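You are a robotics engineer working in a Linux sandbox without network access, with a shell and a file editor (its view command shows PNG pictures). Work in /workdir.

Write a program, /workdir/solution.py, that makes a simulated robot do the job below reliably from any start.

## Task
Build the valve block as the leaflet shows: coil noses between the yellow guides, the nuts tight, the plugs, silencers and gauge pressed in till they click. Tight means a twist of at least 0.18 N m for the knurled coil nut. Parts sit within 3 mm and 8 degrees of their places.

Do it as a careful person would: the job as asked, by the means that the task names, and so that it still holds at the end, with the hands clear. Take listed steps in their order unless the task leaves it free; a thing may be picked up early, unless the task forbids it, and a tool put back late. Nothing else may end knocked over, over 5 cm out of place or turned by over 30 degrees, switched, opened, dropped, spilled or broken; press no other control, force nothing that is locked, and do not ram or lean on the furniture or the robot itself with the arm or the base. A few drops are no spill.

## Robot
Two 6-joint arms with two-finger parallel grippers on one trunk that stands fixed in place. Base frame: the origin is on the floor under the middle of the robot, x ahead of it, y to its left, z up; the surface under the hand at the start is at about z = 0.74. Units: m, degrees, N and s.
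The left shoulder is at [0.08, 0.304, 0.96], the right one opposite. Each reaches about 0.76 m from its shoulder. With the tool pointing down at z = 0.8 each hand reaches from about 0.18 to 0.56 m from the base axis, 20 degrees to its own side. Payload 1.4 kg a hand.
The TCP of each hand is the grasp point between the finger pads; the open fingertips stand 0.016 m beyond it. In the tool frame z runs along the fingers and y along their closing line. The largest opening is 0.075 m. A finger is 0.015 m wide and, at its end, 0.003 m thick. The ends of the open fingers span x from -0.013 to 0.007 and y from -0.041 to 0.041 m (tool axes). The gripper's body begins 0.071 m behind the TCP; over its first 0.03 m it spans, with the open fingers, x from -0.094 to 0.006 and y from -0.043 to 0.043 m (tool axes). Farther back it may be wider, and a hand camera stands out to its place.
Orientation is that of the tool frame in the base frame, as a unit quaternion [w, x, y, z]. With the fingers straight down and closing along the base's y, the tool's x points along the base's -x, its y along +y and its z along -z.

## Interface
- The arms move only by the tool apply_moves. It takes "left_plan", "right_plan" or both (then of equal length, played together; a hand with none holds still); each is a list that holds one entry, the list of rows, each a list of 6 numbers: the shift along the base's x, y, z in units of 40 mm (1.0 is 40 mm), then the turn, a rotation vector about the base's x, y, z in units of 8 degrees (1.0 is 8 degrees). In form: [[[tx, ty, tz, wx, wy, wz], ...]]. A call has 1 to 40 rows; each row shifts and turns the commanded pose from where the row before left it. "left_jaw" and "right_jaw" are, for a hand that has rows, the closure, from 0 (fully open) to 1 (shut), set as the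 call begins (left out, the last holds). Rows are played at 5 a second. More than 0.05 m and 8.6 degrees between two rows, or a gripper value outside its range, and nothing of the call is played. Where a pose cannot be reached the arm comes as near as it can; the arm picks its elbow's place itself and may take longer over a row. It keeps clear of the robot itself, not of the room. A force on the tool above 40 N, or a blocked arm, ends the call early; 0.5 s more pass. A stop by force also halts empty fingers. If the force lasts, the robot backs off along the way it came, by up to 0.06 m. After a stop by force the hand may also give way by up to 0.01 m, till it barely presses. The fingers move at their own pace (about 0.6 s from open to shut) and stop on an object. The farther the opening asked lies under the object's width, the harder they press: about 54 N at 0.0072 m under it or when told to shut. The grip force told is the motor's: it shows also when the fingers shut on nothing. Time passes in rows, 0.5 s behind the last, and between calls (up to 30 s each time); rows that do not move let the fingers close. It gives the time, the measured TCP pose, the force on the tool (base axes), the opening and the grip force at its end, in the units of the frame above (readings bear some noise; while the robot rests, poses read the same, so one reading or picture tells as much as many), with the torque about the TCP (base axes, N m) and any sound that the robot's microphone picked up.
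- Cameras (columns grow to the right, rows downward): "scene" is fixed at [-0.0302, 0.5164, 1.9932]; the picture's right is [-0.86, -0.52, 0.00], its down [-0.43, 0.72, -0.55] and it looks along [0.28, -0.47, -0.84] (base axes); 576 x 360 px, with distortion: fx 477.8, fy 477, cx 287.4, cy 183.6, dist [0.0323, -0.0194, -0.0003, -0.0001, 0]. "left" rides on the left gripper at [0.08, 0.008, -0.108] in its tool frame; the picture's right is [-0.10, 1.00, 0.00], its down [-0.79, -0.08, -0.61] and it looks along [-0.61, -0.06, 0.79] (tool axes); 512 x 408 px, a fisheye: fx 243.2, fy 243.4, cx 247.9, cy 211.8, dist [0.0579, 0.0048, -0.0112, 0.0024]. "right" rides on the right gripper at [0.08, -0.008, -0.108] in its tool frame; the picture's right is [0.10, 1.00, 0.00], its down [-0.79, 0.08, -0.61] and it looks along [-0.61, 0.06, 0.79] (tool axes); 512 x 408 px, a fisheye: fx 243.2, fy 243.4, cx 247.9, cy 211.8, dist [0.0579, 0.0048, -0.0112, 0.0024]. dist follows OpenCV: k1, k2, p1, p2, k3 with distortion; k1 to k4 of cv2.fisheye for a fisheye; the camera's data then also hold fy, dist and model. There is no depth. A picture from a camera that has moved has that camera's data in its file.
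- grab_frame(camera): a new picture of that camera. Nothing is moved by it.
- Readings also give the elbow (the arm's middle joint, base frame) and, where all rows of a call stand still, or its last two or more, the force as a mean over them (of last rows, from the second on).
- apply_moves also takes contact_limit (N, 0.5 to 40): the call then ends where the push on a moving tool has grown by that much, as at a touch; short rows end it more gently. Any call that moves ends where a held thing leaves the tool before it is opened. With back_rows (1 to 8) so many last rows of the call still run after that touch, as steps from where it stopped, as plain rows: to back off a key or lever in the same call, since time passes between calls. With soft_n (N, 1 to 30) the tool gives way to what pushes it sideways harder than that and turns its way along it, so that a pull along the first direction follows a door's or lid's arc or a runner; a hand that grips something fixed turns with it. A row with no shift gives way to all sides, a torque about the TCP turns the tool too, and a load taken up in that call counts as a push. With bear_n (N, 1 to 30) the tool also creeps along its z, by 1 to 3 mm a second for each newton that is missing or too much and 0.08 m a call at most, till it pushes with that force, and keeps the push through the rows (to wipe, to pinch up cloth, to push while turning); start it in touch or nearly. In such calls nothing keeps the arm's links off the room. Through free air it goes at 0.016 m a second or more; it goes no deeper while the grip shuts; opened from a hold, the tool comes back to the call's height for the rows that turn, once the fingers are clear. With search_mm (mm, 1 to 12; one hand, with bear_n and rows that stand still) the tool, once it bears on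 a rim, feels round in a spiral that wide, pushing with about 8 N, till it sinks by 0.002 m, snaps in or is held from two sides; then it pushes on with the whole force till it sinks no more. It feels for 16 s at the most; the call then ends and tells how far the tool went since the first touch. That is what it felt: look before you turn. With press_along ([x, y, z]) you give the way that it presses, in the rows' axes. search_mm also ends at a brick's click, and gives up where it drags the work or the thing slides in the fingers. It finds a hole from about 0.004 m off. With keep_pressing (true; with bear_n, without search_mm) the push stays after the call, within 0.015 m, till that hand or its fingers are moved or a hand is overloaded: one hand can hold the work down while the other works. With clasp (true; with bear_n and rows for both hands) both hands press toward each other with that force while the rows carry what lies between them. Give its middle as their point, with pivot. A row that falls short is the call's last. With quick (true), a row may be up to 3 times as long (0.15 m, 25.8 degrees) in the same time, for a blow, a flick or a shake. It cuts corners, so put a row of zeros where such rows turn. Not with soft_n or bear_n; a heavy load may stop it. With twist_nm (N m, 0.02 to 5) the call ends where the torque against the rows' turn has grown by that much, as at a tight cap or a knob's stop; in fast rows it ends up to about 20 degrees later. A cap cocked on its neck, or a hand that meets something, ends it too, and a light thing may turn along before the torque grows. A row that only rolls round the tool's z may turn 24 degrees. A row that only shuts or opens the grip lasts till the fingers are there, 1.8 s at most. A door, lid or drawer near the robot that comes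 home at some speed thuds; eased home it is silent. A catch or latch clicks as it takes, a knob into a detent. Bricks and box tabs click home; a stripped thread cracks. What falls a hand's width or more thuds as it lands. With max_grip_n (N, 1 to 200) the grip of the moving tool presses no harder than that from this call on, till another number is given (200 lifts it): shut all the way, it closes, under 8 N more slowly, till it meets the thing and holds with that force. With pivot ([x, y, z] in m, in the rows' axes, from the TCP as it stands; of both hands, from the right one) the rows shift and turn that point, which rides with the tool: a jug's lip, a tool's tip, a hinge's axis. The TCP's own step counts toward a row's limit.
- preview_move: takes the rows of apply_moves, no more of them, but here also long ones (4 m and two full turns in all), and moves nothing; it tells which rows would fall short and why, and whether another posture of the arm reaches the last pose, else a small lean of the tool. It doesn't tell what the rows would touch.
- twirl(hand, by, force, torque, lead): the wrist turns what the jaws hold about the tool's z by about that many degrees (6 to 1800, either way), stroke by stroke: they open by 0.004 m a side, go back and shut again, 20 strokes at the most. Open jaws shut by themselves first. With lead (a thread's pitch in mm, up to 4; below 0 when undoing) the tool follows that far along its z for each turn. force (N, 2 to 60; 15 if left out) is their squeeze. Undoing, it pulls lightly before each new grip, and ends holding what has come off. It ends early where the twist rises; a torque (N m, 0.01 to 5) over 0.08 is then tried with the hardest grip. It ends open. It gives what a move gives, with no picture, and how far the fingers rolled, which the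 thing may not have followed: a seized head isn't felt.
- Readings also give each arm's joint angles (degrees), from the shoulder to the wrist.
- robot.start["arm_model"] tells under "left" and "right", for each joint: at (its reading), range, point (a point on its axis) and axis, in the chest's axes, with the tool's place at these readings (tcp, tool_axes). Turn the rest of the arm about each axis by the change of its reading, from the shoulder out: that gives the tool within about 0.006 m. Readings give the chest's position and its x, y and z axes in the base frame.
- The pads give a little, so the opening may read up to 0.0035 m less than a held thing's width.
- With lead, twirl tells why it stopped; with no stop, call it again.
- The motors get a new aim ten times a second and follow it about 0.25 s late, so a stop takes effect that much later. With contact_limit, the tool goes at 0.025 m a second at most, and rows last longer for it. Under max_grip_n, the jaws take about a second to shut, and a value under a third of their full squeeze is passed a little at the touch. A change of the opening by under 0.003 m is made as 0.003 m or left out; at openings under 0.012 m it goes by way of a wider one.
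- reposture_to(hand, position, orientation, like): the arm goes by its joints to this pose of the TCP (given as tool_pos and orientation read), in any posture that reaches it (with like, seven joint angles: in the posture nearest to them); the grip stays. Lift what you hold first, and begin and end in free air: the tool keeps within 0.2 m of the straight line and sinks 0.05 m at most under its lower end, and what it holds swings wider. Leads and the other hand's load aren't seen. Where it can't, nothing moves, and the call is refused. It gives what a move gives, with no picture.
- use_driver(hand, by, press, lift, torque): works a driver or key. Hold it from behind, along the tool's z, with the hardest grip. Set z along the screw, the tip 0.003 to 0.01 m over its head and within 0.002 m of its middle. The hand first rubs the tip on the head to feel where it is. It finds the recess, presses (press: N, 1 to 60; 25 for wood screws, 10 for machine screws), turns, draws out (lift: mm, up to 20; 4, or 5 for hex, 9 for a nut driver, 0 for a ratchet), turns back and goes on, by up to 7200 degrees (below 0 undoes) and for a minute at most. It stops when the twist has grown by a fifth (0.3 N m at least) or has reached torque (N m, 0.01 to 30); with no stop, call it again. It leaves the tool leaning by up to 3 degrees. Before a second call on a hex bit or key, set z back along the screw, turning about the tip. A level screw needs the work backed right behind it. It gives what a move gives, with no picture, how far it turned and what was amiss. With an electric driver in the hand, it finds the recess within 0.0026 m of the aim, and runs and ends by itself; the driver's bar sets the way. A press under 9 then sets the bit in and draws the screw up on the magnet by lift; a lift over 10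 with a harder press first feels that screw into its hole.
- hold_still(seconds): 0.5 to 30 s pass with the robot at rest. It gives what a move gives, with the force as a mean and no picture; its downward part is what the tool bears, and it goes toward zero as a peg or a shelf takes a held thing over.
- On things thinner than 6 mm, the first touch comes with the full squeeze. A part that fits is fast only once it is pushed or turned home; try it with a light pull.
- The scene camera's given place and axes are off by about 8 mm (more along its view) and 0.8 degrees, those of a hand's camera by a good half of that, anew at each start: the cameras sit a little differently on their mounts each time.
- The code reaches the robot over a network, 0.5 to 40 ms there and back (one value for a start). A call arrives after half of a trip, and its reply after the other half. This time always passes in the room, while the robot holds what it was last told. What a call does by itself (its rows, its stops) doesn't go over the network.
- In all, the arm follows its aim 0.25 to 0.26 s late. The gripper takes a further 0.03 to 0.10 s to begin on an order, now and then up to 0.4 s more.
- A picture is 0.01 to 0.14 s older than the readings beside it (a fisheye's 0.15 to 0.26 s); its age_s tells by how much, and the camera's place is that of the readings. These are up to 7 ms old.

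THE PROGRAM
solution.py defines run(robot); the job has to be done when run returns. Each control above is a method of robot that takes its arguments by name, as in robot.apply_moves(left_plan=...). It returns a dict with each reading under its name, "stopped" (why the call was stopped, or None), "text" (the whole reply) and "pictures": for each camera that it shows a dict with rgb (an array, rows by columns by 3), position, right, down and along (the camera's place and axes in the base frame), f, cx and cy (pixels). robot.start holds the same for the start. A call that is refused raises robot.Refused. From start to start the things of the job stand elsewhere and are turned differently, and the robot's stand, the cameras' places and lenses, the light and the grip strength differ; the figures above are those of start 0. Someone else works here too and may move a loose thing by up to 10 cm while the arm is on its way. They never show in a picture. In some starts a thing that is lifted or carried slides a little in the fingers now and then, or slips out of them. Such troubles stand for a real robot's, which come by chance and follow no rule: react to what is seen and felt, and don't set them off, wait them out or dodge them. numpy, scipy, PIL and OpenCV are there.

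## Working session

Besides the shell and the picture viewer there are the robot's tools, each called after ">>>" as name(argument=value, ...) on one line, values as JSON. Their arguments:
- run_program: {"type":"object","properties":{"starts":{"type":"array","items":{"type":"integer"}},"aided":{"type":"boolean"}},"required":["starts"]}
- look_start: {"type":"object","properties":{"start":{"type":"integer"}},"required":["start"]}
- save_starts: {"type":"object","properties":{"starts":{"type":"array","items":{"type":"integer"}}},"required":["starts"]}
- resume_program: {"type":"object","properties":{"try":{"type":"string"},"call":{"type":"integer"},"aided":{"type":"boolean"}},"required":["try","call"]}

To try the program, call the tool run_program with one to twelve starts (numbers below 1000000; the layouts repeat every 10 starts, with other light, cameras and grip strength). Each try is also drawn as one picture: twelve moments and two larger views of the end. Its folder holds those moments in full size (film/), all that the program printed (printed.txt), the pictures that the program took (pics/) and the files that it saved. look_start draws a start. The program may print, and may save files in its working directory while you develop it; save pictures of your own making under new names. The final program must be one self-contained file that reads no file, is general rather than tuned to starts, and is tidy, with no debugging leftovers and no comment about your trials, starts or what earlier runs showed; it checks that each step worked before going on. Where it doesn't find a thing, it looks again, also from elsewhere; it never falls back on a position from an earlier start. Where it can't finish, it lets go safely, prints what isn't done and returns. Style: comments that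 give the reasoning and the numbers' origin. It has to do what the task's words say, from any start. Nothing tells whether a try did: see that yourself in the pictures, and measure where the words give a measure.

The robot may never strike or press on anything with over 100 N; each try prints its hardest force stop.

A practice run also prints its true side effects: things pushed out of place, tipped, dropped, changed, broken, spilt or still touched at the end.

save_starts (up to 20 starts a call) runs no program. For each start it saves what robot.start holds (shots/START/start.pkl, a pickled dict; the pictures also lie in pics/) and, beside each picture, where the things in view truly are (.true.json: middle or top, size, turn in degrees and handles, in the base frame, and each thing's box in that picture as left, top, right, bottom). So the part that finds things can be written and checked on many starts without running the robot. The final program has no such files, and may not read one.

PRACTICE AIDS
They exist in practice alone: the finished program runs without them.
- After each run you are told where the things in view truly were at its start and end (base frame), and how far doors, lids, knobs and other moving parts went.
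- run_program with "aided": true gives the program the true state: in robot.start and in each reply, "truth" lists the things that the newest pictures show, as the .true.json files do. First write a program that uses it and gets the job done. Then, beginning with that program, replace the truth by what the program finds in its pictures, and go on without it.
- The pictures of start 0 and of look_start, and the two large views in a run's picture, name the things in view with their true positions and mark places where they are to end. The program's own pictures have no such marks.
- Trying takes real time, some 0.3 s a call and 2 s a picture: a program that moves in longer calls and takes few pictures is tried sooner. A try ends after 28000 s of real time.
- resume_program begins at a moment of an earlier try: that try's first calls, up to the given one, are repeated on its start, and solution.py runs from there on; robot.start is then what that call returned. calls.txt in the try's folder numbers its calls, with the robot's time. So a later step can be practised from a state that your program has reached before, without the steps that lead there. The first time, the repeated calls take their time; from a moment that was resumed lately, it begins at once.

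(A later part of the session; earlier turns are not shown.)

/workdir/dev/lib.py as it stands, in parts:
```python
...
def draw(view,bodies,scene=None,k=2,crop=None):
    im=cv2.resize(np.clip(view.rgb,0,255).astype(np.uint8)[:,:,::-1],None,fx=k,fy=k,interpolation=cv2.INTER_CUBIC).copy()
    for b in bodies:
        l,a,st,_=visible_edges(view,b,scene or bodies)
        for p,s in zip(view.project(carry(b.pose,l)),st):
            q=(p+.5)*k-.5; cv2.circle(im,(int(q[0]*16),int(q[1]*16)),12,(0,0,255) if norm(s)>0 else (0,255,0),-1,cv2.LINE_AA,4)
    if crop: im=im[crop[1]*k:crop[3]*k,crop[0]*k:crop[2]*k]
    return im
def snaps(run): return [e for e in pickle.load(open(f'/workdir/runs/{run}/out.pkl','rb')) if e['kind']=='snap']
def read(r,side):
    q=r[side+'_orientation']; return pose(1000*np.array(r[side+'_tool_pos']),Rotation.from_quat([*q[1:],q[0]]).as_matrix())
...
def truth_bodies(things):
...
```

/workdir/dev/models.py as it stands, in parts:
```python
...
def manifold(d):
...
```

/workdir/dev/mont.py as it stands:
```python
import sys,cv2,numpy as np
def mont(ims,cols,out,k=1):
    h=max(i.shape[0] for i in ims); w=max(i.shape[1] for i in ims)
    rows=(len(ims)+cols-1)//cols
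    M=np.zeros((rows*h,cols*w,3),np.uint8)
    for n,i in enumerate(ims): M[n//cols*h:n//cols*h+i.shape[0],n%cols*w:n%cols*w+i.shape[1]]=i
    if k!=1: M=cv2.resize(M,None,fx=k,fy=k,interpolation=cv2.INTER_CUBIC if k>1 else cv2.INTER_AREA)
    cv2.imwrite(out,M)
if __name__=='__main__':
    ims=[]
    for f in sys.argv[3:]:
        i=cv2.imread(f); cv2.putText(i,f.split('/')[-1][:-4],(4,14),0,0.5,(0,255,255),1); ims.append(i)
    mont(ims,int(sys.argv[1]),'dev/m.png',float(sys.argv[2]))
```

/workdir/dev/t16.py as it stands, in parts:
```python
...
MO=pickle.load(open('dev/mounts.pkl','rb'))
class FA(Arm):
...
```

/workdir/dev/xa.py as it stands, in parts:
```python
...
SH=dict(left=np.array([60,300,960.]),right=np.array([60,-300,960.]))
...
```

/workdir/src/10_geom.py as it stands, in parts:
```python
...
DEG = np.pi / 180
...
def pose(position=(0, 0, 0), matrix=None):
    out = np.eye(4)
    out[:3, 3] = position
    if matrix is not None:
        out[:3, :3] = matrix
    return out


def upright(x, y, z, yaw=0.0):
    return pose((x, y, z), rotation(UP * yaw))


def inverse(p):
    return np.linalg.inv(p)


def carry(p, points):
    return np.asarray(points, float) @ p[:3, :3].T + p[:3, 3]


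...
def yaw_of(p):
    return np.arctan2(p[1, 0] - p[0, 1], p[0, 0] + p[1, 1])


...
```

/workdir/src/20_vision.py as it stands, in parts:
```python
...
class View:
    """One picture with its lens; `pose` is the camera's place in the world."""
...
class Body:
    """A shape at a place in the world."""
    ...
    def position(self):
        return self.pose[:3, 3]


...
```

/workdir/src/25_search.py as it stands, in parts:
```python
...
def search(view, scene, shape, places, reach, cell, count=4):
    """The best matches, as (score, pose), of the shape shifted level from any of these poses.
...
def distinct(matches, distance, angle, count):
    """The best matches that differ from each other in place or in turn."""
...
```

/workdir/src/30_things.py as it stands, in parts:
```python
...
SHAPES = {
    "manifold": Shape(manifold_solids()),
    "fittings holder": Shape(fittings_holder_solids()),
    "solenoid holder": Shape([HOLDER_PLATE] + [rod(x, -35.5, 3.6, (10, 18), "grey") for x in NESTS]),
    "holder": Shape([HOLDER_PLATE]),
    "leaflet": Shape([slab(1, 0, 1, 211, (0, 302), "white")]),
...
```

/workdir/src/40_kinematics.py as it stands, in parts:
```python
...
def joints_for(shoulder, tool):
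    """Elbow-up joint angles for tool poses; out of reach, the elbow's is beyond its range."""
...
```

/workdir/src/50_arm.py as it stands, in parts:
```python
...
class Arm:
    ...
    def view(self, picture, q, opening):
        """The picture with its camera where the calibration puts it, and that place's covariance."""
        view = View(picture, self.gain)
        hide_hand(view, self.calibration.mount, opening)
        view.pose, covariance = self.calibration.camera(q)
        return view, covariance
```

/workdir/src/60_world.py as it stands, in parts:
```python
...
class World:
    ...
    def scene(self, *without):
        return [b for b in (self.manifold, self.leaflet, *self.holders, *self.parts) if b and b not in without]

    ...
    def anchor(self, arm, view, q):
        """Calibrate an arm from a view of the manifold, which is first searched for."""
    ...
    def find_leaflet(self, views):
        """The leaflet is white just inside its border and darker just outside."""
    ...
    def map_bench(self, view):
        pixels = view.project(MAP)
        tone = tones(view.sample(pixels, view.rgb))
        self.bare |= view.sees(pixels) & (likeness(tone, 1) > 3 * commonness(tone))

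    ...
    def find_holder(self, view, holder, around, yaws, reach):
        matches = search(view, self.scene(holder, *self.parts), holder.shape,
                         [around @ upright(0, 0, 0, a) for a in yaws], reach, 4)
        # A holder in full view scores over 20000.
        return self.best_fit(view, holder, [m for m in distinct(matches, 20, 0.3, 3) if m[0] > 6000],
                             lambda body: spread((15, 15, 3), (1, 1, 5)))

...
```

```bash
cd /workdir && cat src/50_arm.py src/60_world.py; cat dev/t16.py dev/lib.py dev/build.py
```

```text
# ---------------------------------------------------------------------------
# Moving an arm.  Only plain rows are used: the joints then act as known springs,
# so a force can be set by where the command is put.
# ---------------------------------------------------------------------------

class Trouble(Exception):
    """A step did not come off; the job looks again and plans anew."""


# N mm per rad, from the force read while a hand was led against the bench.
JOINT_STIFFNESS = np.array([80, 80, 80, 10, 10, 10]) * 1000.0


def hand_down(azimuth, tilt):
    """The tool's axes with a level closing line, the fingers tilted from straight down toward an azimuth."""
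    return rotation(UP * azimuth) @ rotation((0, -tilt, 0)) @ np.diag([-1.0, 1.0, -1.0])


class Arm:
    def __init__(self, robot, side):
        self.robot, self.side = robot, side
        self.mirror = 1 if side == "right" else -1
        model = robot.start["arm_model"][side]
        self.shoulder = 1000 * (np.array(robot.start["chest position"]) + (*model["point"][0][:2], model["point"][1][2]))
        self.held, self.grip = None, None      # the part in the fingers, and its pose in the tool frame
        self.gain, self.heard = None, ""
        self._read(robot.start)
        self.first_picture = robot.start["pictures"][side]
        self.calibration = Calibration(self.shoulder, inverse(self.reading) @ View(self.first_picture).pose)
        # Rows are steps from the command, which is not told; this makes it known.
        self.command = self.reading
        x, y, z, w = Rotation.from_matrix(self.command[:3, :3]).as_quat()
        self._read(robot.reposture_to(hand=side, position=list(self.command[:3, 3] / 1000), orientation=[w, x, y, z]))

    def _read(self, reply):
        w, x, y, z = reply[self.side + "_orientation"]
        self.reading = pose(1000 * np.array(reply[self.side + "_tool_pos"]), Rotation.from_quat([x, y, z, w]).as_matrix())
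        self.q = joints_for(self.shoulder, self.reading)
        self.opening = 1000 * reply[self.side + "_width"]
        self.force = np.array(reply[self.side + "_wrist_force"])
        self.moment = np.array(reply[self.side + "_moment"])
        self.heard += reply["text"]
        if self.held:
            self.held.pose = self.tool @ self.grip

    @property
    def tool(self):
        return self.calibration.tool(self.q)

    @property
    def aim(self):
        """The commanded joint angles."""
        return joints_for(self.shoulder, self.command)

    def play(self, path, opening=None, squeeze=None):
        """Command these joint angles, one set to a row; too long a step is split."""
        poses = [self.command]
        for goal in forward(self.shoulder, np.clip(path, JOINT_LOW, JOINT_HIGH))[0]:
            start, step = poses[-1], difference(goal, poses[-1])
            count = int(max(norm(step[:3]) / 45, norm(step[3:]) / (8 * DEG))) + 1
            poses += [blend(start, goal, (k + 1) / count) for k in range(count)]
        options = {} if opening is None else {self.side + "_jaw": float(np.clip(1 - opening / FULL_OPENING, 0, 1))}
        if squeeze:
            options["max_grip_n"] = squeeze
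        for first in range(0, len(poses) - 1, 40):
            batch = poses[first:first + 41]
            rows = [(difference(b, a) / np.repeat([40, 8 * DEG], 3)).round(7).tolist() for a, b in zip(batch, batch[1:])]
            reply = self.robot.apply_moves(**{self.side + "_plan": [rows]}, **options)
            self.command = batch[-1]
            self._read(reply)
            if reply["stopped"]:
                self.command = self.reading
                raise Trouble(reply["stopped"])

    def set_opening(self, opening, squeeze=None):
        self.play([self.aim], opening, squeeze)

    def line(self, *goals, step=10.0):
        """Joint angles along straight lines from the tool's pose through these, `step` mm apart."""
        start, tools = self.tool, []
        for goal in goals:
            way = difference(goal, start)
            count = int(max(norm(way[:3]), 200 * norm(way[3:])) / step) + 1
            tools += [blend(start, goal, (k + 1) / count) for k in range(count)]
            start = goal
        return self.calibration.joints(np.array(tools))

    def glide(self, *goals, step=10.0, opening=None):
        path = self.line(*goals, step=step)
        self.play([*path, path[-1]], opening)

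    def settle(self, goal, point, across, along, tries=8):
        """Bring a point of the tool frame within these distances (level, upright) of its goal.

        The joints stick and slip by about a millimetre, so this takes a few goes.
        """
        for _ in range(tries):
            miss = carry(goal, point) - carry(self.tool, point)
            if norm(miss[:2]) < across and abs(miss[2]) < along:
                return
            wanted = self.calibration.joints(goal)
            self.play([wanted + np.clip(self.aim - self.q, -0.8 * DEG, 0.8 * DEG)] * 2)

    def yielding(self, q, point, force):
        """How far beyond q the joints must be commanded to exert this force at a point of the tool frame."""
        tool, points, axes = forward(self.shoulder, q + self.calibration.error[:6])
        return np.asarray(force) @ jacobian(points, axes, carry(tool, point))[:3] / JOINT_STIFFNESS

    def picture(self):
        return self.robot.grab_frame(camera=self.side)["pictures"][self.side]

    def view(self, picture, q, opening):
        """The picture with its camera where the calibration puts it, and that place's covariance."""
        view = View(picture, self.gain)
        hide_hand(view, self.calibration.mount, opening)
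        view.pose, covariance = self.calibration.camera(q)
        return view, covariance
# ---------------------------------------------------------------------------
# What is where.  The manifold is bolted down and ties the two arms' pictures
# together; all else is loose and is fitted anew in every picture.
# ---------------------------------------------------------------------------

STOCK = {"solenoid holder": {"coil": 3, "nut": 3}, "fittings holder": {"plug": 3, "silencer": 2, "gauge": 1}}
# The y of each kind's row of places on its holder.
ROWS = {"coil": 36.0, "nut": -35.5, "plug": -35.8, "silencer": 30.5, "gauge": 30.5}
# After what turn about its own axis a part looks the same; 0 for a round one.
PERIOD = {"coil": 2 * np.pi, "nut": 0, "plug": np.pi, "silencer": 0, "gauge": 0}
# Rightly placed, a model finds over 0.6 of its edge points; wrongly, under 0.3.
MATCHED = 0.45
LEVEL = spread((15, 15, 0), (0, 0, 5))
MAP_CELL = 10.0
MAP = np.stack(np.meshgrid(np.arange(200, 800, MAP_CELL), np.arange(-900, 901, MAP_CELL), [BENCH_TOP], indexing="ij"), -1)[:, :, 0]


def spins(kind, step=15):
    return np.arange(0, PERIOD[kind] or 1e-3, step * DEG)


class World:
    def __init__(self):
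        self.manifold, self.leaflet = None, None
        self.holders, self.parts = [], []
        self.bare = np.zeros(MAP.shape[:2], bool)      # where bare bench has been seen

    def scene(self, *without):
        return [b for b in (self.manifold, self.leaflet, *self.holders, *self.parts) if b and b not in without]

    def loose(self, kind=None):
        return [part for part in self.parts if part.state == "loose" and kind in (None, part.name)]

    def holder_under(self, point):
        for holder in self.holders:
            if (np.abs(carry(inverse(holder.pose), point)[:2]) < holder.shape.half[0, :2]).all():
                return holder
        return None

    def floor_at(self, point):
        return BENCH_TOP + (10 if self.holder_under(point) else 0)

    def find_manifold(self, view, around, yaws, reach):
        """Its pose as this view has it, with the camera's height and lean put right; or None."""
        shape, camera = SHAPES["manifold"], view.pose
        for _, place in distinct(search(view, [], shape, [around @ upright(0, 0, 0, a) for a in yaws], reach, 6), 30, 0.4, 6):
            finer = search(view, [], shape, [place @ upright(0, 0, 0, a * DEG) for a in (-8, -4, 0, 4, 8)], 24, 3)
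            body = Body("manifold", shape, finer[0][1])
            share, count, information = fit(view, [body], {body: FIXED}, spread([15] * 3, [4] * 3), (6, 5, 4, 3, 2, 1.5))
            if share[body] > 0.55 and count[body] > 300:
                return body.pose, information
            view.pose = camera
        return None

    def anchor(self, arm, view, q):
        """Calibrate an arm from a view of the manifold, which is first searched for."""
        if self.manifold:
            found = self.find_manifold(view, self.manifold.pose, np.array([-10, 0, 10]) * DEG, 100)
        else:
            found = self.find_manifold(view, upright(500, 0, BENCH_TOP), np.arange(0, 360, 10) * DEG, 380)
        if found:
            self.manifold = self.manifold or Body("manifold", SHAPES["manifold"], found[0])
            change = self.manifold.pose @ inverse(found[0])
            view.pose, turn = change @ view.pose, block_diag(change[:3, :3], change[:3, :3])
            arm.calibration.learn(q, view.pose, turn @ found[1] @ turn.T)
        return bool(found)

    def find_leaflet(self, views):
        """The leaflet is white just inside its border and darker just outside."""
        def border(grow):
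            half, top = 211 + grow, 302 + grow
            return carry(LEAFLET_ON_STAND, np.vstack([between((0, -half, -grow), np.array((0, half, -grow)), 24)] + [
                between((0, s * half, 0), np.array((0, s * half, top)), 12) for s in (-1, 1)]))

        best = np.array([720.0, self.manifold.position[1], 0.0])
        for span, grow in (((160, 240, 16 * DEG), 14), ((25, 35, 4 * DEG), 4)):
            trials = best + span * np.stack(np.meshgrid(*(np.linspace(-1, 1, n) for n in (21, 21, 7))), -1).reshape(-1, 3)
            places, score = np.array([upright(x, y, BENCH_TOP, yaw) for x, y, yaw in trials]), 0
            for view in views:
                inner, outer = (view.project(border(g) @ np.swapaxes(places[:, :3, :3], 1, 2) + places[:, None, :3, 3])
                                for g in (-grow, grow))
                step = np.log((view.sample(inner, view.rgb)[..., 0] + 15) / (view.sample(outer, view.rgb)[..., 0] + 15))
                white = view.sample(inner, view.rgb)[..., 0] > 135
                score = score + (np.clip(step, -0.3, 0.5) * (white & view.sees(inner) & view.sees(outer))).sum(1)
            best = trials[score.argmax()]
        if score.max() > 10:
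            self.leaflet = Body("leaflet", SHAPES["leaflet"], upright(*best[:2], BENCH_TOP, best[2]) @ LEAFLET_ON_STAND)

    def map_bench(self, view):
        pixels = view.project(MAP)
        tone = tones(view.sample(pixels, view.rgb))
        self.bare |= view.sees(pixels) & (likeness(tone, 1) > 3 * commonness(tone))

    def bench_sides(self):
        """The y of the bench's right and left ends, as far as they were seen; a wall may stand there."""
        y = MAP[0, self.bare.sum(0) >= 12, 1]
        return (y.min(), y.max()) if len(y) else (-450.0, 450.0)

    def best_fit(self, view, body, matches, covariance):
        """Put the body at the match whose edges fit best; False, and it stays, if none does."""
        scene, best = self.scene(body) + [body], (0, body.pose)
        for score, place in matches:
            body.pose = place
            share, count, _ = fit(view, scene, {body: covariance(body)}, None, (4, 3, 2, 1.5))
            if share[body] > MATCHED and count[body] >= 20:
                best = max(best, (score * share[body], body.pose), key=lambda entry: entry[0])
        body.pose = best[1]
        return best[0] > 0

    def find_holder(self, view, holder, around, yaws, reach):
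        matches = search(view, self.scene(holder, *self.parts), holder.shape,
                         [around @ upright(0, 0, 0, a) for a in yaws], reach, 4)
        # A holder in full view scores over 20000.
        return self.best_fit(view, holder, [m for m in distinct(matches, 20, 0.3, 3) if m[0] > 6000],
                             lambda body: spread((15, 15, 3), (1, 1, 5)))

    def standing(self, part):
        """How a part that stands or lies may differ from its pose: it may lean on a peg or a rim."""
        return spread((4, 4, 0.5), (1.5, 1.5, 8), part.pose[:3, :3].T)

    def find_part(self, view, part, around, reach):
        """Search for a part within `reach` of a place; what is known to be there cannot be it."""
        scene, matches = self.scene(part), []
        # The view of a tall thing changes with its place, so the area is searched in tiles.
        tiles = np.arange(-int(reach / 80 + 0.49), int(reach / 80 + 0.49) + 1) * 80
        for x, y in itertools.product(around[0] + tiles, around[1] + tiles):
            middle = np.array([x, y, self.floor_at((x, y, BENCH_TOP))])
            cell = max(1.2, norm(middle - view.pose[:3, 3]) / 240)
            places = [upright(*middle, spin) for spin in spins(part.name)]
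            matches += search(view, scene, part.shape, places, min(reach, 44), cell, 2)
        matches = [(score, self.grounded(view, part, place)) for score, place in sorted(matches, key=lambda m: -m[0])[:60]
                   if score > 0.5 * part.shape.radius * part.shape.height]
        matches = [m for m in matches if all(norm(m[1][:2, 3] - other.position[:2]) > 12 for other in self.loose() if other is not part)]
        return self.best_fit(view, part, distinct(matches, 6, 0.6, 4), self.standing)

    def grounded(self, view, part, place):
        """The pose, slid along the line of sight onto what is under it."""
        sight = carry(place, UP * part.shape.height / 2) - view.pose[:3, 3]
        return shifted(place, sight * (self.floor_at(place[:3, 3]) - place[2, 3]) / sight[2])

    def take_stock(self, view, holder):
        """Find the parts that are missing on and round a holder."""
        for kinds in STOCK.values() if holder.name == "holder" else [STOCK[holder.name]]:
            for kind, count in kinds.items():
                while sum(part.name == kind for part in self.parts) < count:
                    part = Body(kind, SHAPES[kind], holder.pose)
                    if not self.find_part(view, part, holder.position, 110):
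                        break
                    self.parts.append(part)

    def name_holder(self, holder):
        """Tell from the parts on a holder which one it is and which way round it stands."""
        on_it = [part for part in self.loose() if self.holder_under(part.position) is holder]
        if len(on_it) >= 3:
            holder.name = max(STOCK, key=lambda name: sum(part.name in STOCK[name] for part in on_it))
            holder.shape = SHAPES[holder.name]
            if sum(carry(inverse(holder.pose), part.position)[1] * ROWS[part.name] for part in on_it) < 0:
                holder.pose = holder.pose @ upright(0, 0, 0, np.pi)

    def in_view(self, view, body):
        return view.sees(view.project(carry(body.pose, body.shape.corners))).any()

    def track(self, arm, view, covariance, q):
        """Fit the camera to the manifold and the holders, and carry the parts along with the holders."""
        camera, before = view.pose, {holder: holder.pose for holder in self.holders}
        riders = [(part, self.holder_under(part.position)) for part in self.loose()]
        free = {body: LEVEL for body in self.holders if self.in_view(view, body)} | {self.manifold: FIXED}
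        for attempt in range(3):
            view.pose, start = camera, {body: body.pose for body in free}
            share, count, information = fit(view, self.scene(), free, covariance, (7, 5, 3, 2, 1.5))
            lost = [body for body in free if share[body] < MATCHED and count[body] > 0]
            if not lost:
                arm.calibration.learn(q, view.pose, information)
                break
            view.pose = camera
            for body in lost:
                body.pose = start[body]
                if body is not self.manifold:
                    if attempt or count[body] < 25 or not self.find_holder(view, body, body.pose, np.arange(-40, 41, 8) * DEG, 130):
                        del free[body]
                    body.pose = upright(*body.position[:2], BENCH_TOP, yaw_of(body.pose))
                elif not attempt and count[body] > 300 and self.anchor(arm, view, q):
                    camera = view.pose
                else:
                    del free[body]
            if not free:
                break
        for part, holder in riders:
            if holder:
                part.pose = holder.pose @ inverse(before[holder]) @ part.pose

    def check_parts(self, view):
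        """Fit the loose parts in view, and search for those that are not where they were."""
        near = [part for part in self.loose() if self.in_view(view, part) and norm(part.position - view.pose[:3, 3]) < 330]
        if not near:
            return []
        before = {part: part.pose for part in near}
        share, count, _ = fit(view, self.scene(), {part: self.standing(part) for part in near}, None, (5, 3, 2, 1.5))
        seen = [part for part in near if share[part] > MATCHED + 0.1 and count[part] >= 20]
        for part in near:
            if part not in seen:
                part.pose = before[part]
                if count[part] >= 35 and self.find_part(view, part, part.position, 110):
                    seen.append(part)
        return seen

    def look(self, arm):
        """Take a picture and bring the world up to date; gives the view and the parts seen in it."""
        view, covariance = arm.view(arm.picture(), arm.q, arm.opening)
        seen = []
        if arm.held:
            # Between the pads a part can only slide in their plane and turn about the closing line.
            part, tool = arm.held, arm.tool
            share, count, _ = fit(view, [part], {part: spread((2, 0.5, 2), (0.7, 2.5, 0.7), inverse(arm.grip)[:3, :3])})
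            if share[part] > MATCHED:
                arm.grip = inverse(tool) @ part.pose
                seen.append(part)
            part.pose = tool @ arm.grip
        self.track(arm, view, covariance, arm.q)
        if arm.held:
            arm.held.pose = arm.tool @ arm.grip
        return view, seen + self.check_parts(view)
from lib import *
import sys
MO=pickle.load(open('dev/mounts.pkl','rb'))
class FA(Arm):
    def __init__(s,side,m): s.side=side; s.calibration=Calibration(SH[side],m); s.held=None; s.gain=None; s.opening=75
    def picture(s): return s.pic
def report(W,T):
    M=[b for b in T if b.name=='manifold'][0]; X=M.pose@inverse(W.manifold.pose); out=[]
    for b in T:
        c=[p for p in W.scene() if p.name==b.name]
        if b is M: continue
        if not c: out.append(b.name+'?'); continue
        p=min(c,key=lambda p:norm(carry(X,p.position)-b.position)); d=difference(X@p.pose,b.pose); per=PERIOD.get(b.name,2*np.pi)
        a=abs(wrap(yaw_of(X@p.pose)-yaw_of(b.pose),per))/DEG if per else 0
        if norm(d[:3])>6 or a>8: out.append(f'{b.name} {norm(d[:3]):.0f}/{a:.0f}')
    return out
for s in map(int,sys.argv[1:]):
    S=snaps(f'006_start{s}'); T=truth_bodies([t for e in S for t in e['truth'] or []]); W=World(); t0=time.time()
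    arms={k:FA(k,MO[s,k][1]) for k in SH}; shots=[]
    for i in(3,2,8,7):
        e=S[i]; a=arms[e['side']]; q=joints_for(SH[a.side],read(e['r'],a.side))
        if a.gain is None: a.gain=View(e['pic']).gain
        shots.append((a,e['pic'],q))
    views=[]
    for a,pic,q in shots:
        v,c=a.view(pic,q,75); ok=W.anchor(a,v,q); print(int(ok),end='')
        if ok or a.calibration.sightings: views.append(v); W.map_bench(v)
    t1=time.time(); W.find_leaflet(views); t2=time.time()
    for v in views:
        while len(W.holders)<2:
            h=Body('holder',SHAPES['holder'],np.eye(4))
            if not W.find_holder(v,h,upright(500,0,740),np.arange(0,180,7.5)*DEG,520): break
            h.pose=upright(*h.position[:2],740,yaw_of(h.pose)); W.holders.append(h)
    t3=time.time()
    X=T[[b.name for b in T].index('manifold')].pose@inverse(W.manifold.pose)
    print('',s,'leaf',carry(X,W.leaflet.position)[:2].round(),W.bench_sides(),len(W.holders),end=' ')
    for i in(4,9,5,10):
        e=S[i]; a=arms[e['side']]; a.q=joints_for(SH[a.side],read(e['r'],a.side)); a.pic=e['pic']; a.calibration.local=np.eye(4)
        v,seen=W.look(a)
        if i in(4,9):
            h=min(W.holders,key=lambda h:norm(h.position-a.tool[:3,3])); W.take_stock(v,h); W.name_holder(h)
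        if i in(9,10): print(len(W.parts),report(W,T),end=' ')
        print(len(seen),end=' ')
    print(np.diff([t0,t1,t2,t3,time.time()]).round(1))
import sys,glob,pickle,time,os
sys.path.insert(0,'/workdir/dev')
for f in sorted(glob.glob('/workdir/src/*.py')): exec(compile(open(f).read(),f,'exec'))
from mont import mont
np.set_printoptions(precision=2,suppress=True,linewidth=200)
def draw(view,bodies,scene=None,k=2,crop=None):
    im=cv2.resize(np.clip(view.rgb,0,255).astype(np.uint8)[:,:,::-1],None,fx=k,fy=k,interpolation=cv2.INTER_CUBIC).copy()
    for b in bodies:
        l,a,st,_=visible_edges(view,b,scene or bodies)
        for p,s in zip(view.project(carry(b.pose,l)),st):
            q=(p+.5)*k-.5; cv2.circle(im,(int(q[0]*16),int(q[1]*16)),12,(0,0,255) if norm(s)>0 else (0,255,0),-1,cv2.LINE_AA,4)
    if crop: im=im[crop[1]*k:crop[3]*k,crop[0]*k:crop[2]*k]
    return im
def snaps(run): return [e for e in pickle.load(open(f'/workdir/runs/{run}/out.pkl','rb')) if e['kind']=='snap']
def read(r,side):
    q=r[side+'_orientation']; return pose(1000*np.array(r[side+'_tool_pos']),Rotation.from_quat([*q[1:],q[0]]).as_matrix())
SH=dict(left=np.array([60,300,960.]),right=np.array([60,-300,960.]))
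D6=np.array([1,1,1,1/DEG,1/DEG,1/DEG])
NM={'fittings holder':'fittings holder','solenoid holder':'solenoid holder','indicator plug':'plug','silencer':'silencer','pressure gauge':'gauge','solenoid coil':'coil','knurled coil nut':'nut','valve manifold':'manifold'}
def truth_bodies(things):
    out=[];seen=set()
    for t in things:
        k=(t['name'],tuple(t['centre']))
        if k in seen or t['name'] not in NM: continue
        seen.add(k); n=NM[t['name']]; p=upright(t['centre'][0]*1e3,t['centre'][1]*1e3,740 if 'holder' in n or n=='manifold' else 750,t['yaw']*DEG)
        if n=='coil': p=p@pose((0,6,0))
        out.append(Body(n,SHAPES[n],p))
    return out
import sys,glob
src=''.join(open(f).read().rstrip()+'\n\n\n' for f in sorted(glob.glob('/workdir/src/*.py')))
extra=''.join(open('/workdir/dev/'+f).read()+'\n' for f in sys.argv[1:])
open('/workdir/solution.py','w').write((src+extra).rstrip()+'\n'); compile(src+extra,'s','exec'); print(len((src+extra).split('\n')),'lines')
```

```bash
cd /workdir && cat dev/x1.py dev/xa.py dev/mont.py; cat runs/006_start10/calls.txt | head -20; ls runs/006_start10 runs/006_start10/pics | head -40
```

```text
import pickle
SH=dict(left=np.array([60,300,960.]),right=np.array([60,-300,960.]))
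LOG=[]
def ori(yaw,tilt): return rotation(UP*yaw*DEG)@rotation([0,-tilt*DEG,0])@np.diag([-1.,1,-1])
class A:
    def __init__(s,robot,side): s.robot,s.side=robot,side; s.take(robot.start); s.cmd=s.T.copy()
    def take(s,r):
        s.r=r; q=r[s.side+'_orientation']; s.T=pose(1000*np.array(r[s.side+'_tool_pos']),Rotation.from_quat([*q[1:],q[0]]).as_matrix()); s.q=joints_for(SH[s.side],s.T)
    def rep(s,T):
        q=Rotation.from_matrix(T[:3,:3]).as_quat(); r=s.robot.reposture_to(hand=s.side,position=list(T[:3,3]/1000),orientation=[q[3],*q[:3]]); s.take(r); s.cmd=T.copy(); print('rep',r['t'],s.T[:3,3]-T[:3,3],r['stopped'])
    def play(s,Ts,**kw):
        rows=[]
        for T in Ts:
            rows.append([*map(float,(T[:3,3]-s.cmd[:3,3])/40),*map(float,rotation_vector(T[:3,:3]@s.cmd[:3,:3].T)/DEG/8)]); s.cmd=T
        s.take(s.robot.apply_moves(**{s.side+'_plan':[rows]},**kw))
    def playq(s,qs,**kw): s.play(forward(SH[s.side],np.array(qs))[0],**kw)
    def qc(s): return joints_for(SH[s.side],s.cmd)
    def go(s,p,R,tail=1,**kw):
        T=pose(p,R); w=rotation_vector(R@s.cmd[:3,:3].T); d=T[:3,3]-s.cmd[:3,3]; n=int(max(1,np.ceil(norm(d)/35),np.ceil(norm(w)/DEG/8)))
        s.play([pose(s.cmd[:3,3]+d*k/n,rotation(w*k/n)@s.cmd[:3,:3]) for k in range(1,n+1)]+[T]*tail,**kw)
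    def snap(s,tag,other=None):
        r=s.robot.grab_frame(camera=s.side); LOG.append(dict(kind='snap',side=s.side,pic=r['pictures'][s.side],r={k:v for k,v in s.r.items() if k not in('pictures','truth')},truth=r.get('truth'),tag=tag)); return r.get('truth')
def run(robot):
    arms={s:A(robot,s) for s in SH}; things={}
    for side,sg in(('left',1),('right',-1)):
        a=arms[side]; LOG.append(dict(kind='snap',side=side,pic=robot.start['pictures'][side],r={k:v for k,v in robot.start.items() if k not in('pictures','truth')},truth=None,tag='start'))
        a.rep(pose((250,sg*500,1000),ori(sg*20,10)))
    for side,sg in(('left',1),('right',-1)):
        a=arms[side]
        for p,y,t in(((450,sg*330,1000),0,15),((470,sg*90,1010),-sg*10,20)):
            a.go(p,ori(y,t))
            for th in a.snap('survey') or []:
                if 'holder' in th['name'] or 'manifold' in th['name']: things[th['name']]=th
        for name in('solenoid holder' if sg>0 else 'fittings holder','valve manifold'):
            c=np.array(things[name]['centre'])*1000; az=np.degrees(np.arctan2(c[1]-sg*300,c[0]-60)); far=np.hypot(c[0]-60,c[1]-sg*300)
            for z,back,daz in((900,-10,0),(830,10,25)) if 'holder' in name else ((905,10,0),):
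                out=np.array([np.cos(az*DEG),np.sin(az*DEG),0]); p=np.r_[c[:2],z]-out*(back+max(0,far-570)); a.go(p,ori(az+daz,15 if far<480 else 27)); a.snap(name)
            a.go(a.cmd[:3,3]+[0,0,70],a.cmd[:3,:3],tail=0)
        a.go((250,sg*500,1000),ori(sg*20,10))
    pickle.dump(LOG,open('out.pkl','wb'))
import pickle
SH=dict(left=np.array([60,300,960.]),right=np.array([60,-300,960.]))
LOG=[]
def ori(yaw,tilt): return rotation(UP*yaw*DEG)@rotation([0,-tilt*DEG,0])@np.diag([-1.,1,-1])
class A:
    def __init__(s,robot,side): s.robot,s.side=robot,side; s.take(robot.start); s.cmd=s.T.copy()
    def take(s,r):
        s.r=r; q=r[s.side+'_orientation']; s.T=pose(1000*np.array(r[s.side+'_tool_pos']),Rotation.from_quat([*q[1:],q[0]]).as_matrix()); s.q=joints_for(SH[s.side],s.T)
    def rep(s,T):
        q=Rotation.from_matrix(T[:3,:3]).as_quat(); r=s.robot.reposture_to(hand=s.side,position=list(T[:3,3]/1000),orientation=[q[3],*q[:3]]); s.take(r); s.cmd=T.copy(); print('rep',r['t'],s.T[:3,3]-T[:3,3],r['stopped'])
    def play(s,Ts,**kw):
        rows=[]
        for T in Ts:
            rows.append([*map(float,(T[:3,3]-s.cmd[:3,3])/40),*map(float,rotation_vector(T[:3,:3]@s.cmd[:3,:3].T)/DEG/8)]); s.cmd=T
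        s.take(s.robot.apply_moves(**{s.side+'_plan':[rows]},**kw))
    def playq(s,qs,**kw): s.play(forward(SH[s.side],np.array(qs))[0],**kw)
    def qc(s): return joints_for(SH[s.side],s.cmd)
    def go(s,p,R,tail=1,**kw):
        T=pose(p,R); w=rotation_vector(R@s.cmd[:3,:3].T); d=T[:3,3]-s.cmd[:3,3]; n=int(max(1,np.ceil(norm(d)/35),np.ceil(norm(w)/DEG/8)))
        s.play([pose(s.cmd[:3,3]+d*k/n,rotation(w*k/n)@s.cmd[:3,:3]) for k in range(1,n+1)]+[T]*tail,**kw)
    def snap(s,tag,other=None):
        r=s.robot.grab_frame(camera=s.side); LOG.append(dict(kind='snap',side=s.side,pic=r['pictures'][s.side],r={k:v for k,v in s.r.items() if k not in('pictures','truth')},truth=r.get('truth'),tag=tag)); return r.get('truth')
import sys,cv2,numpy as np
def mont(ims,cols,out,k=1):
    h=max(i.shape[0] for i in ims); w=max(i.shape[1] for i in ims)
    rows=(len(ims)+cols-1)//cols
    M=np.zeros((rows*h,cols*w,3),np.uint8)
    for n,i in enumerate(ims): M[n//cols*h:n//cols*h+i.shape[0],n%cols*w:n%cols*w+i.shape[1]]=i
    if k!=1: M=cv2.resize(M,None,fx=k,fy=k,interpolation=cv2.INTER_CUBIC if k>1 else cv2.INTER_AREA)
    cv2.imwrite(out,M)
if __name__=='__main__':
    ims=[]
    for f in sys.argv[3:]:
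        i=cv2.imread(f); cv2.putText(i,f.split('/')[-1][:-4],(4,14),0,0.5,(0,255,255),1); ims.append(i)
    mont(ims,int(sys.argv[1]),'dev/m.png',float(sys.argv[2]))
1 1.1 s reposture_to
2 2.3 s reposture_to
3 4.6 s apply_moves
4 4.7 s grab_frame
5 6.8 s apply_moves
6 6.8 s grab_frame
7 8.4 s apply_moves
8 8.4 s grab_frame
9 10.0 s apply_moves
10 10.0 s grab_frame
11 10.9 s apply_moves
12 13.3 s apply_moves
13 13.3 s grab_frame
14 14.3 s apply_moves
15 18.8 s apply_moves
16 21.2 s apply_moves
17 21.2 s grab_frame
18 23.4 s apply_moves
19 23.4 s grab_frame
20 26.4 s apply_moves
runs/006_start10:
calls.txt
film
film.png
out.pkl
pics
printed.txt
solution.py

runs/006_start10/pics:
000_left.json
000_left.png
000_right.json
000_right.png
000_scene.json
000_scene.png
004_left.json
004_left.png
007_left.json
007_left.png
009_left.json
009_left.png
011_left.json
011_left.png
015_left.json
015_left.png
020_right.json
020_right.png
022_right.json
022_right.png
025_right.json
025_right.png
027_right.json
027_right.png
030_right.json
030_right.png
```

View /workdir/start0/pics/000_scene.png

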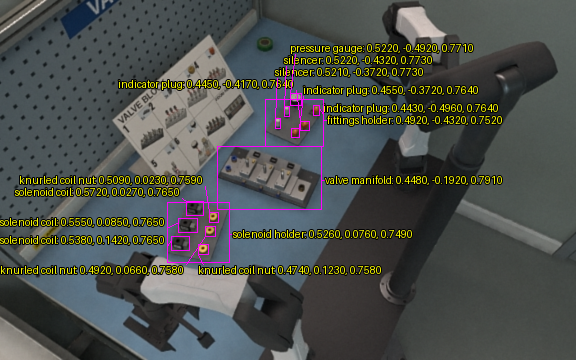

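```bash
cd /workdir && python3 dev/mont.py 3 1 runs/006_start12/pics/{004_left,007_left,009_left}.png runs/006_start14/pics/{004_left,007_left,009_left}.png runs/006_start17/pics/{004_left,007_left,009_left}.png
```

```text
(no output)
```

View /workdir/dev/m.png

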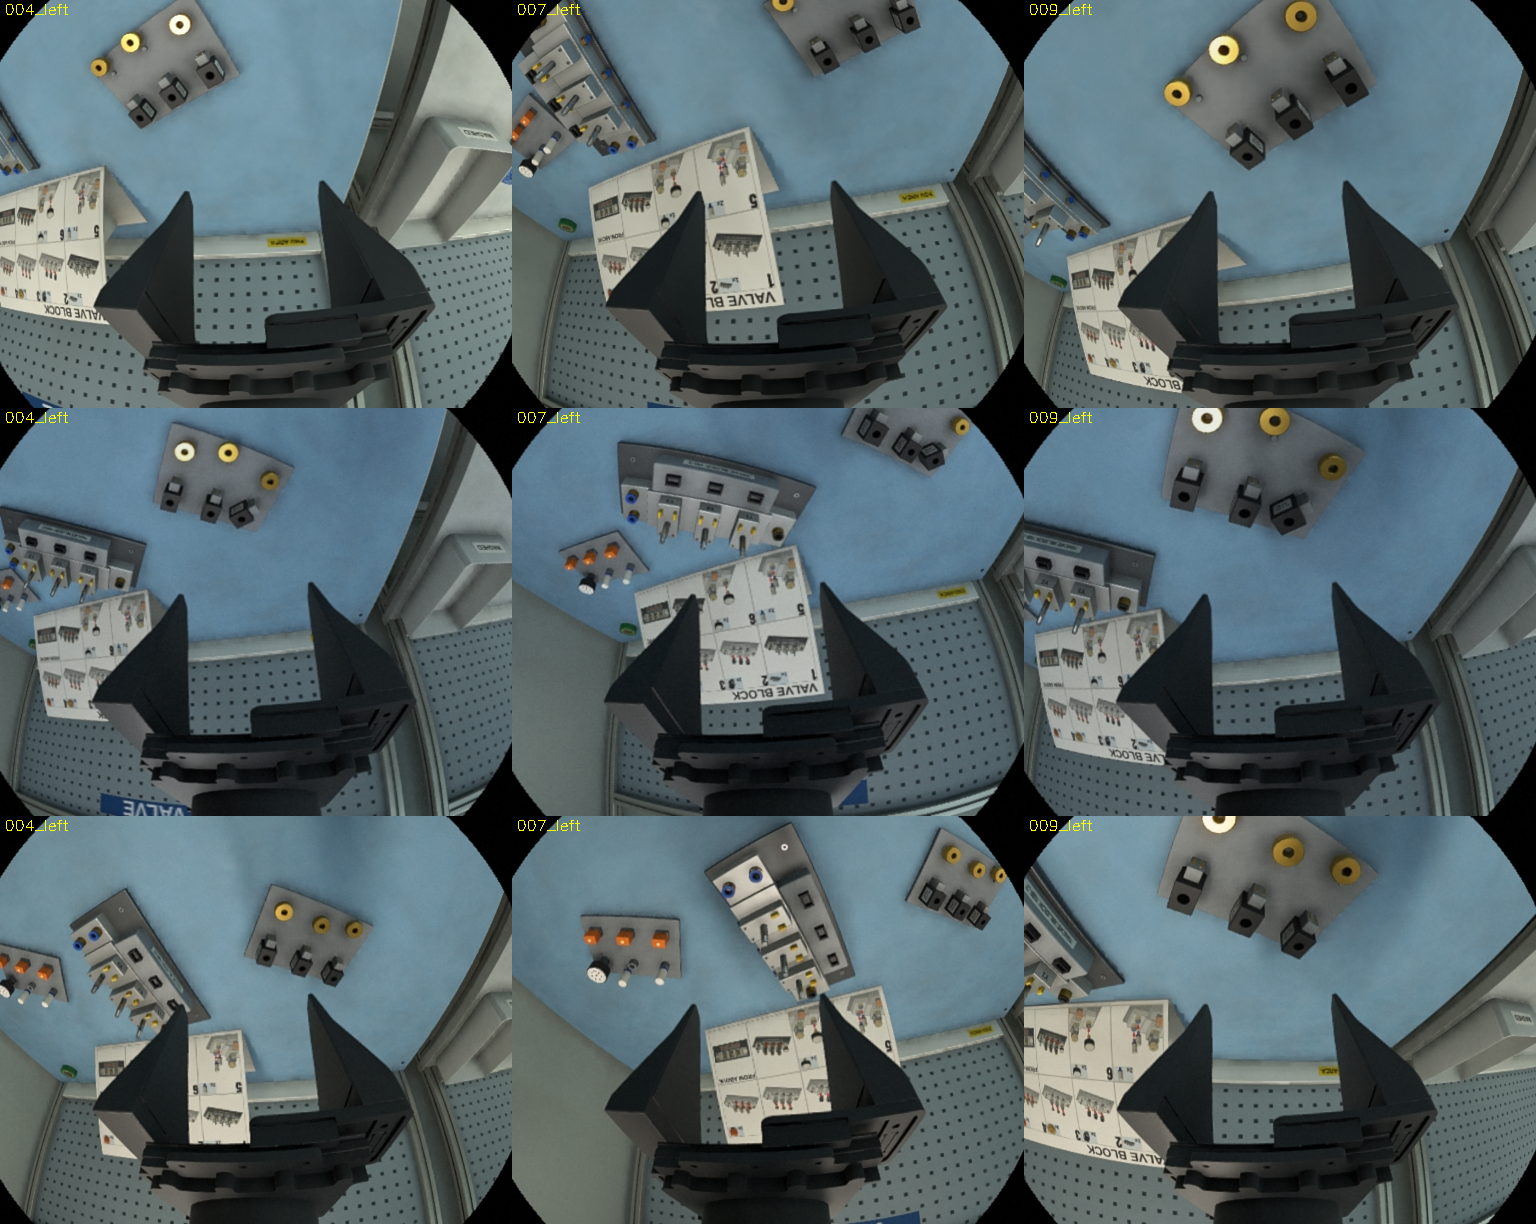

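```bash
cd /workdir && cat > dev/t17.py <<'E'
exec(open('dev/t16.py').read().split('for s in map')[0])
ims=[]
for s in map(int,sys.argv[1:]):
    S=snaps(f'006_start{s}'); T=truth_bodies([t for e in S for t in e['truth'] or []]); W=World(); t0=time.time()
    arms={k:FA(k,MO[s,k][1]) for k in SH}; shots=[]
    for i in(3,2,8,7):
        e=S[i]; a=arms[e['side']]; q=joints_for(SH[a.side],read(e['r'],a.side))
        if a.gain is None: a.gain=View(e['pic']).gain
        shots.append((a,e['pic'],q))
    views=[]
    for a,pic,q in shots:
        v,c=a.view(pic,q,75); ok=W.anchor(a,v,q); print(int(ok),end='')
        if ok or a.calibration.sightings: views.append(v); W.map_bench(v)
    W.find_leaflet(views)
    X=T[[b.name for b in T].index('manifold')].pose@inverse(W.manifold.pose)
    print([(b.name,carry(inverse(X),b.position).round()) for b in T if 'holder' in b.name])
    for v in views:
        while len(W.holders)<2:
            h=Body('holder',SHAPES['holder'],np.eye(4))
            m=search(v,W.scene(),h.shape,[upright(500,0,740,a) for a in np.arange(0,180,7.5)*DEG],520,4)
            print([(round(a),b[:2,3].round()) for a,b in distinct(m,20,.3,3)])
            if not W.find_holder(v,h,upright(500,0,740),np.arange(0,180,7.5)*DEG,520): break
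            h.pose=upright(*h.position[:2],740,yaw_of(h.pose)); W.holders.append(h); print('  ->',h.position)
    ims+=[draw(v,W.scene(),k=1) for v in views]
mont(ims,4,'dev/m.png')
E
OMP_NUM_THREADS=1 python3 dev/t17.py 12 14 17
```

```text
1011[('solenoid holder', array([453., 213., 740.])), ('fittings holder', array([ 459., -371.,  740.]))]
[(40692, array([ 460., -372.])), (32037, array([944.,  84.])), (29918, array([ 444., -364.]))]
  -> [ 462.66 -369.55  740.  ]
[(32037, array([944.,  84.])), (25171, array([956.,  84.])), (23745, array([960.,  84.]))]
  -> [938.33  84.   740.  ]
1111[('solenoid holder', array([460., 322., 740.])), ('fittings holder', array([ 581., -279.,  740.]))]
[(39881, array([ 580., -276.])), (34403, array([996., 380.])), (32919, array([992., 428.]))]
  -> [ 579.01 -278.97  740.  ]
[(34403, array([996., 380.])), (32919, array([992., 428.])), (31357, array([1008.,  376.]))]
  -> [988.51 380.   740.  ]
1111[('solenoid holder', array([550., 411., 740.])), ('fittings holder', array([ 538., -153.,  740.]))]
[(44088, array([ 536., -156.])), (31330, array([552., 416.])), (27978, array([ 544., -156.]))]
  -> [ 537.95 -154.07  740.  ]
[(31330, array([552., 416.])), (24370, array([516., 432.])), (22121, array([532., 416.]))]
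  -> [551.35 412.34 740.  ]
```

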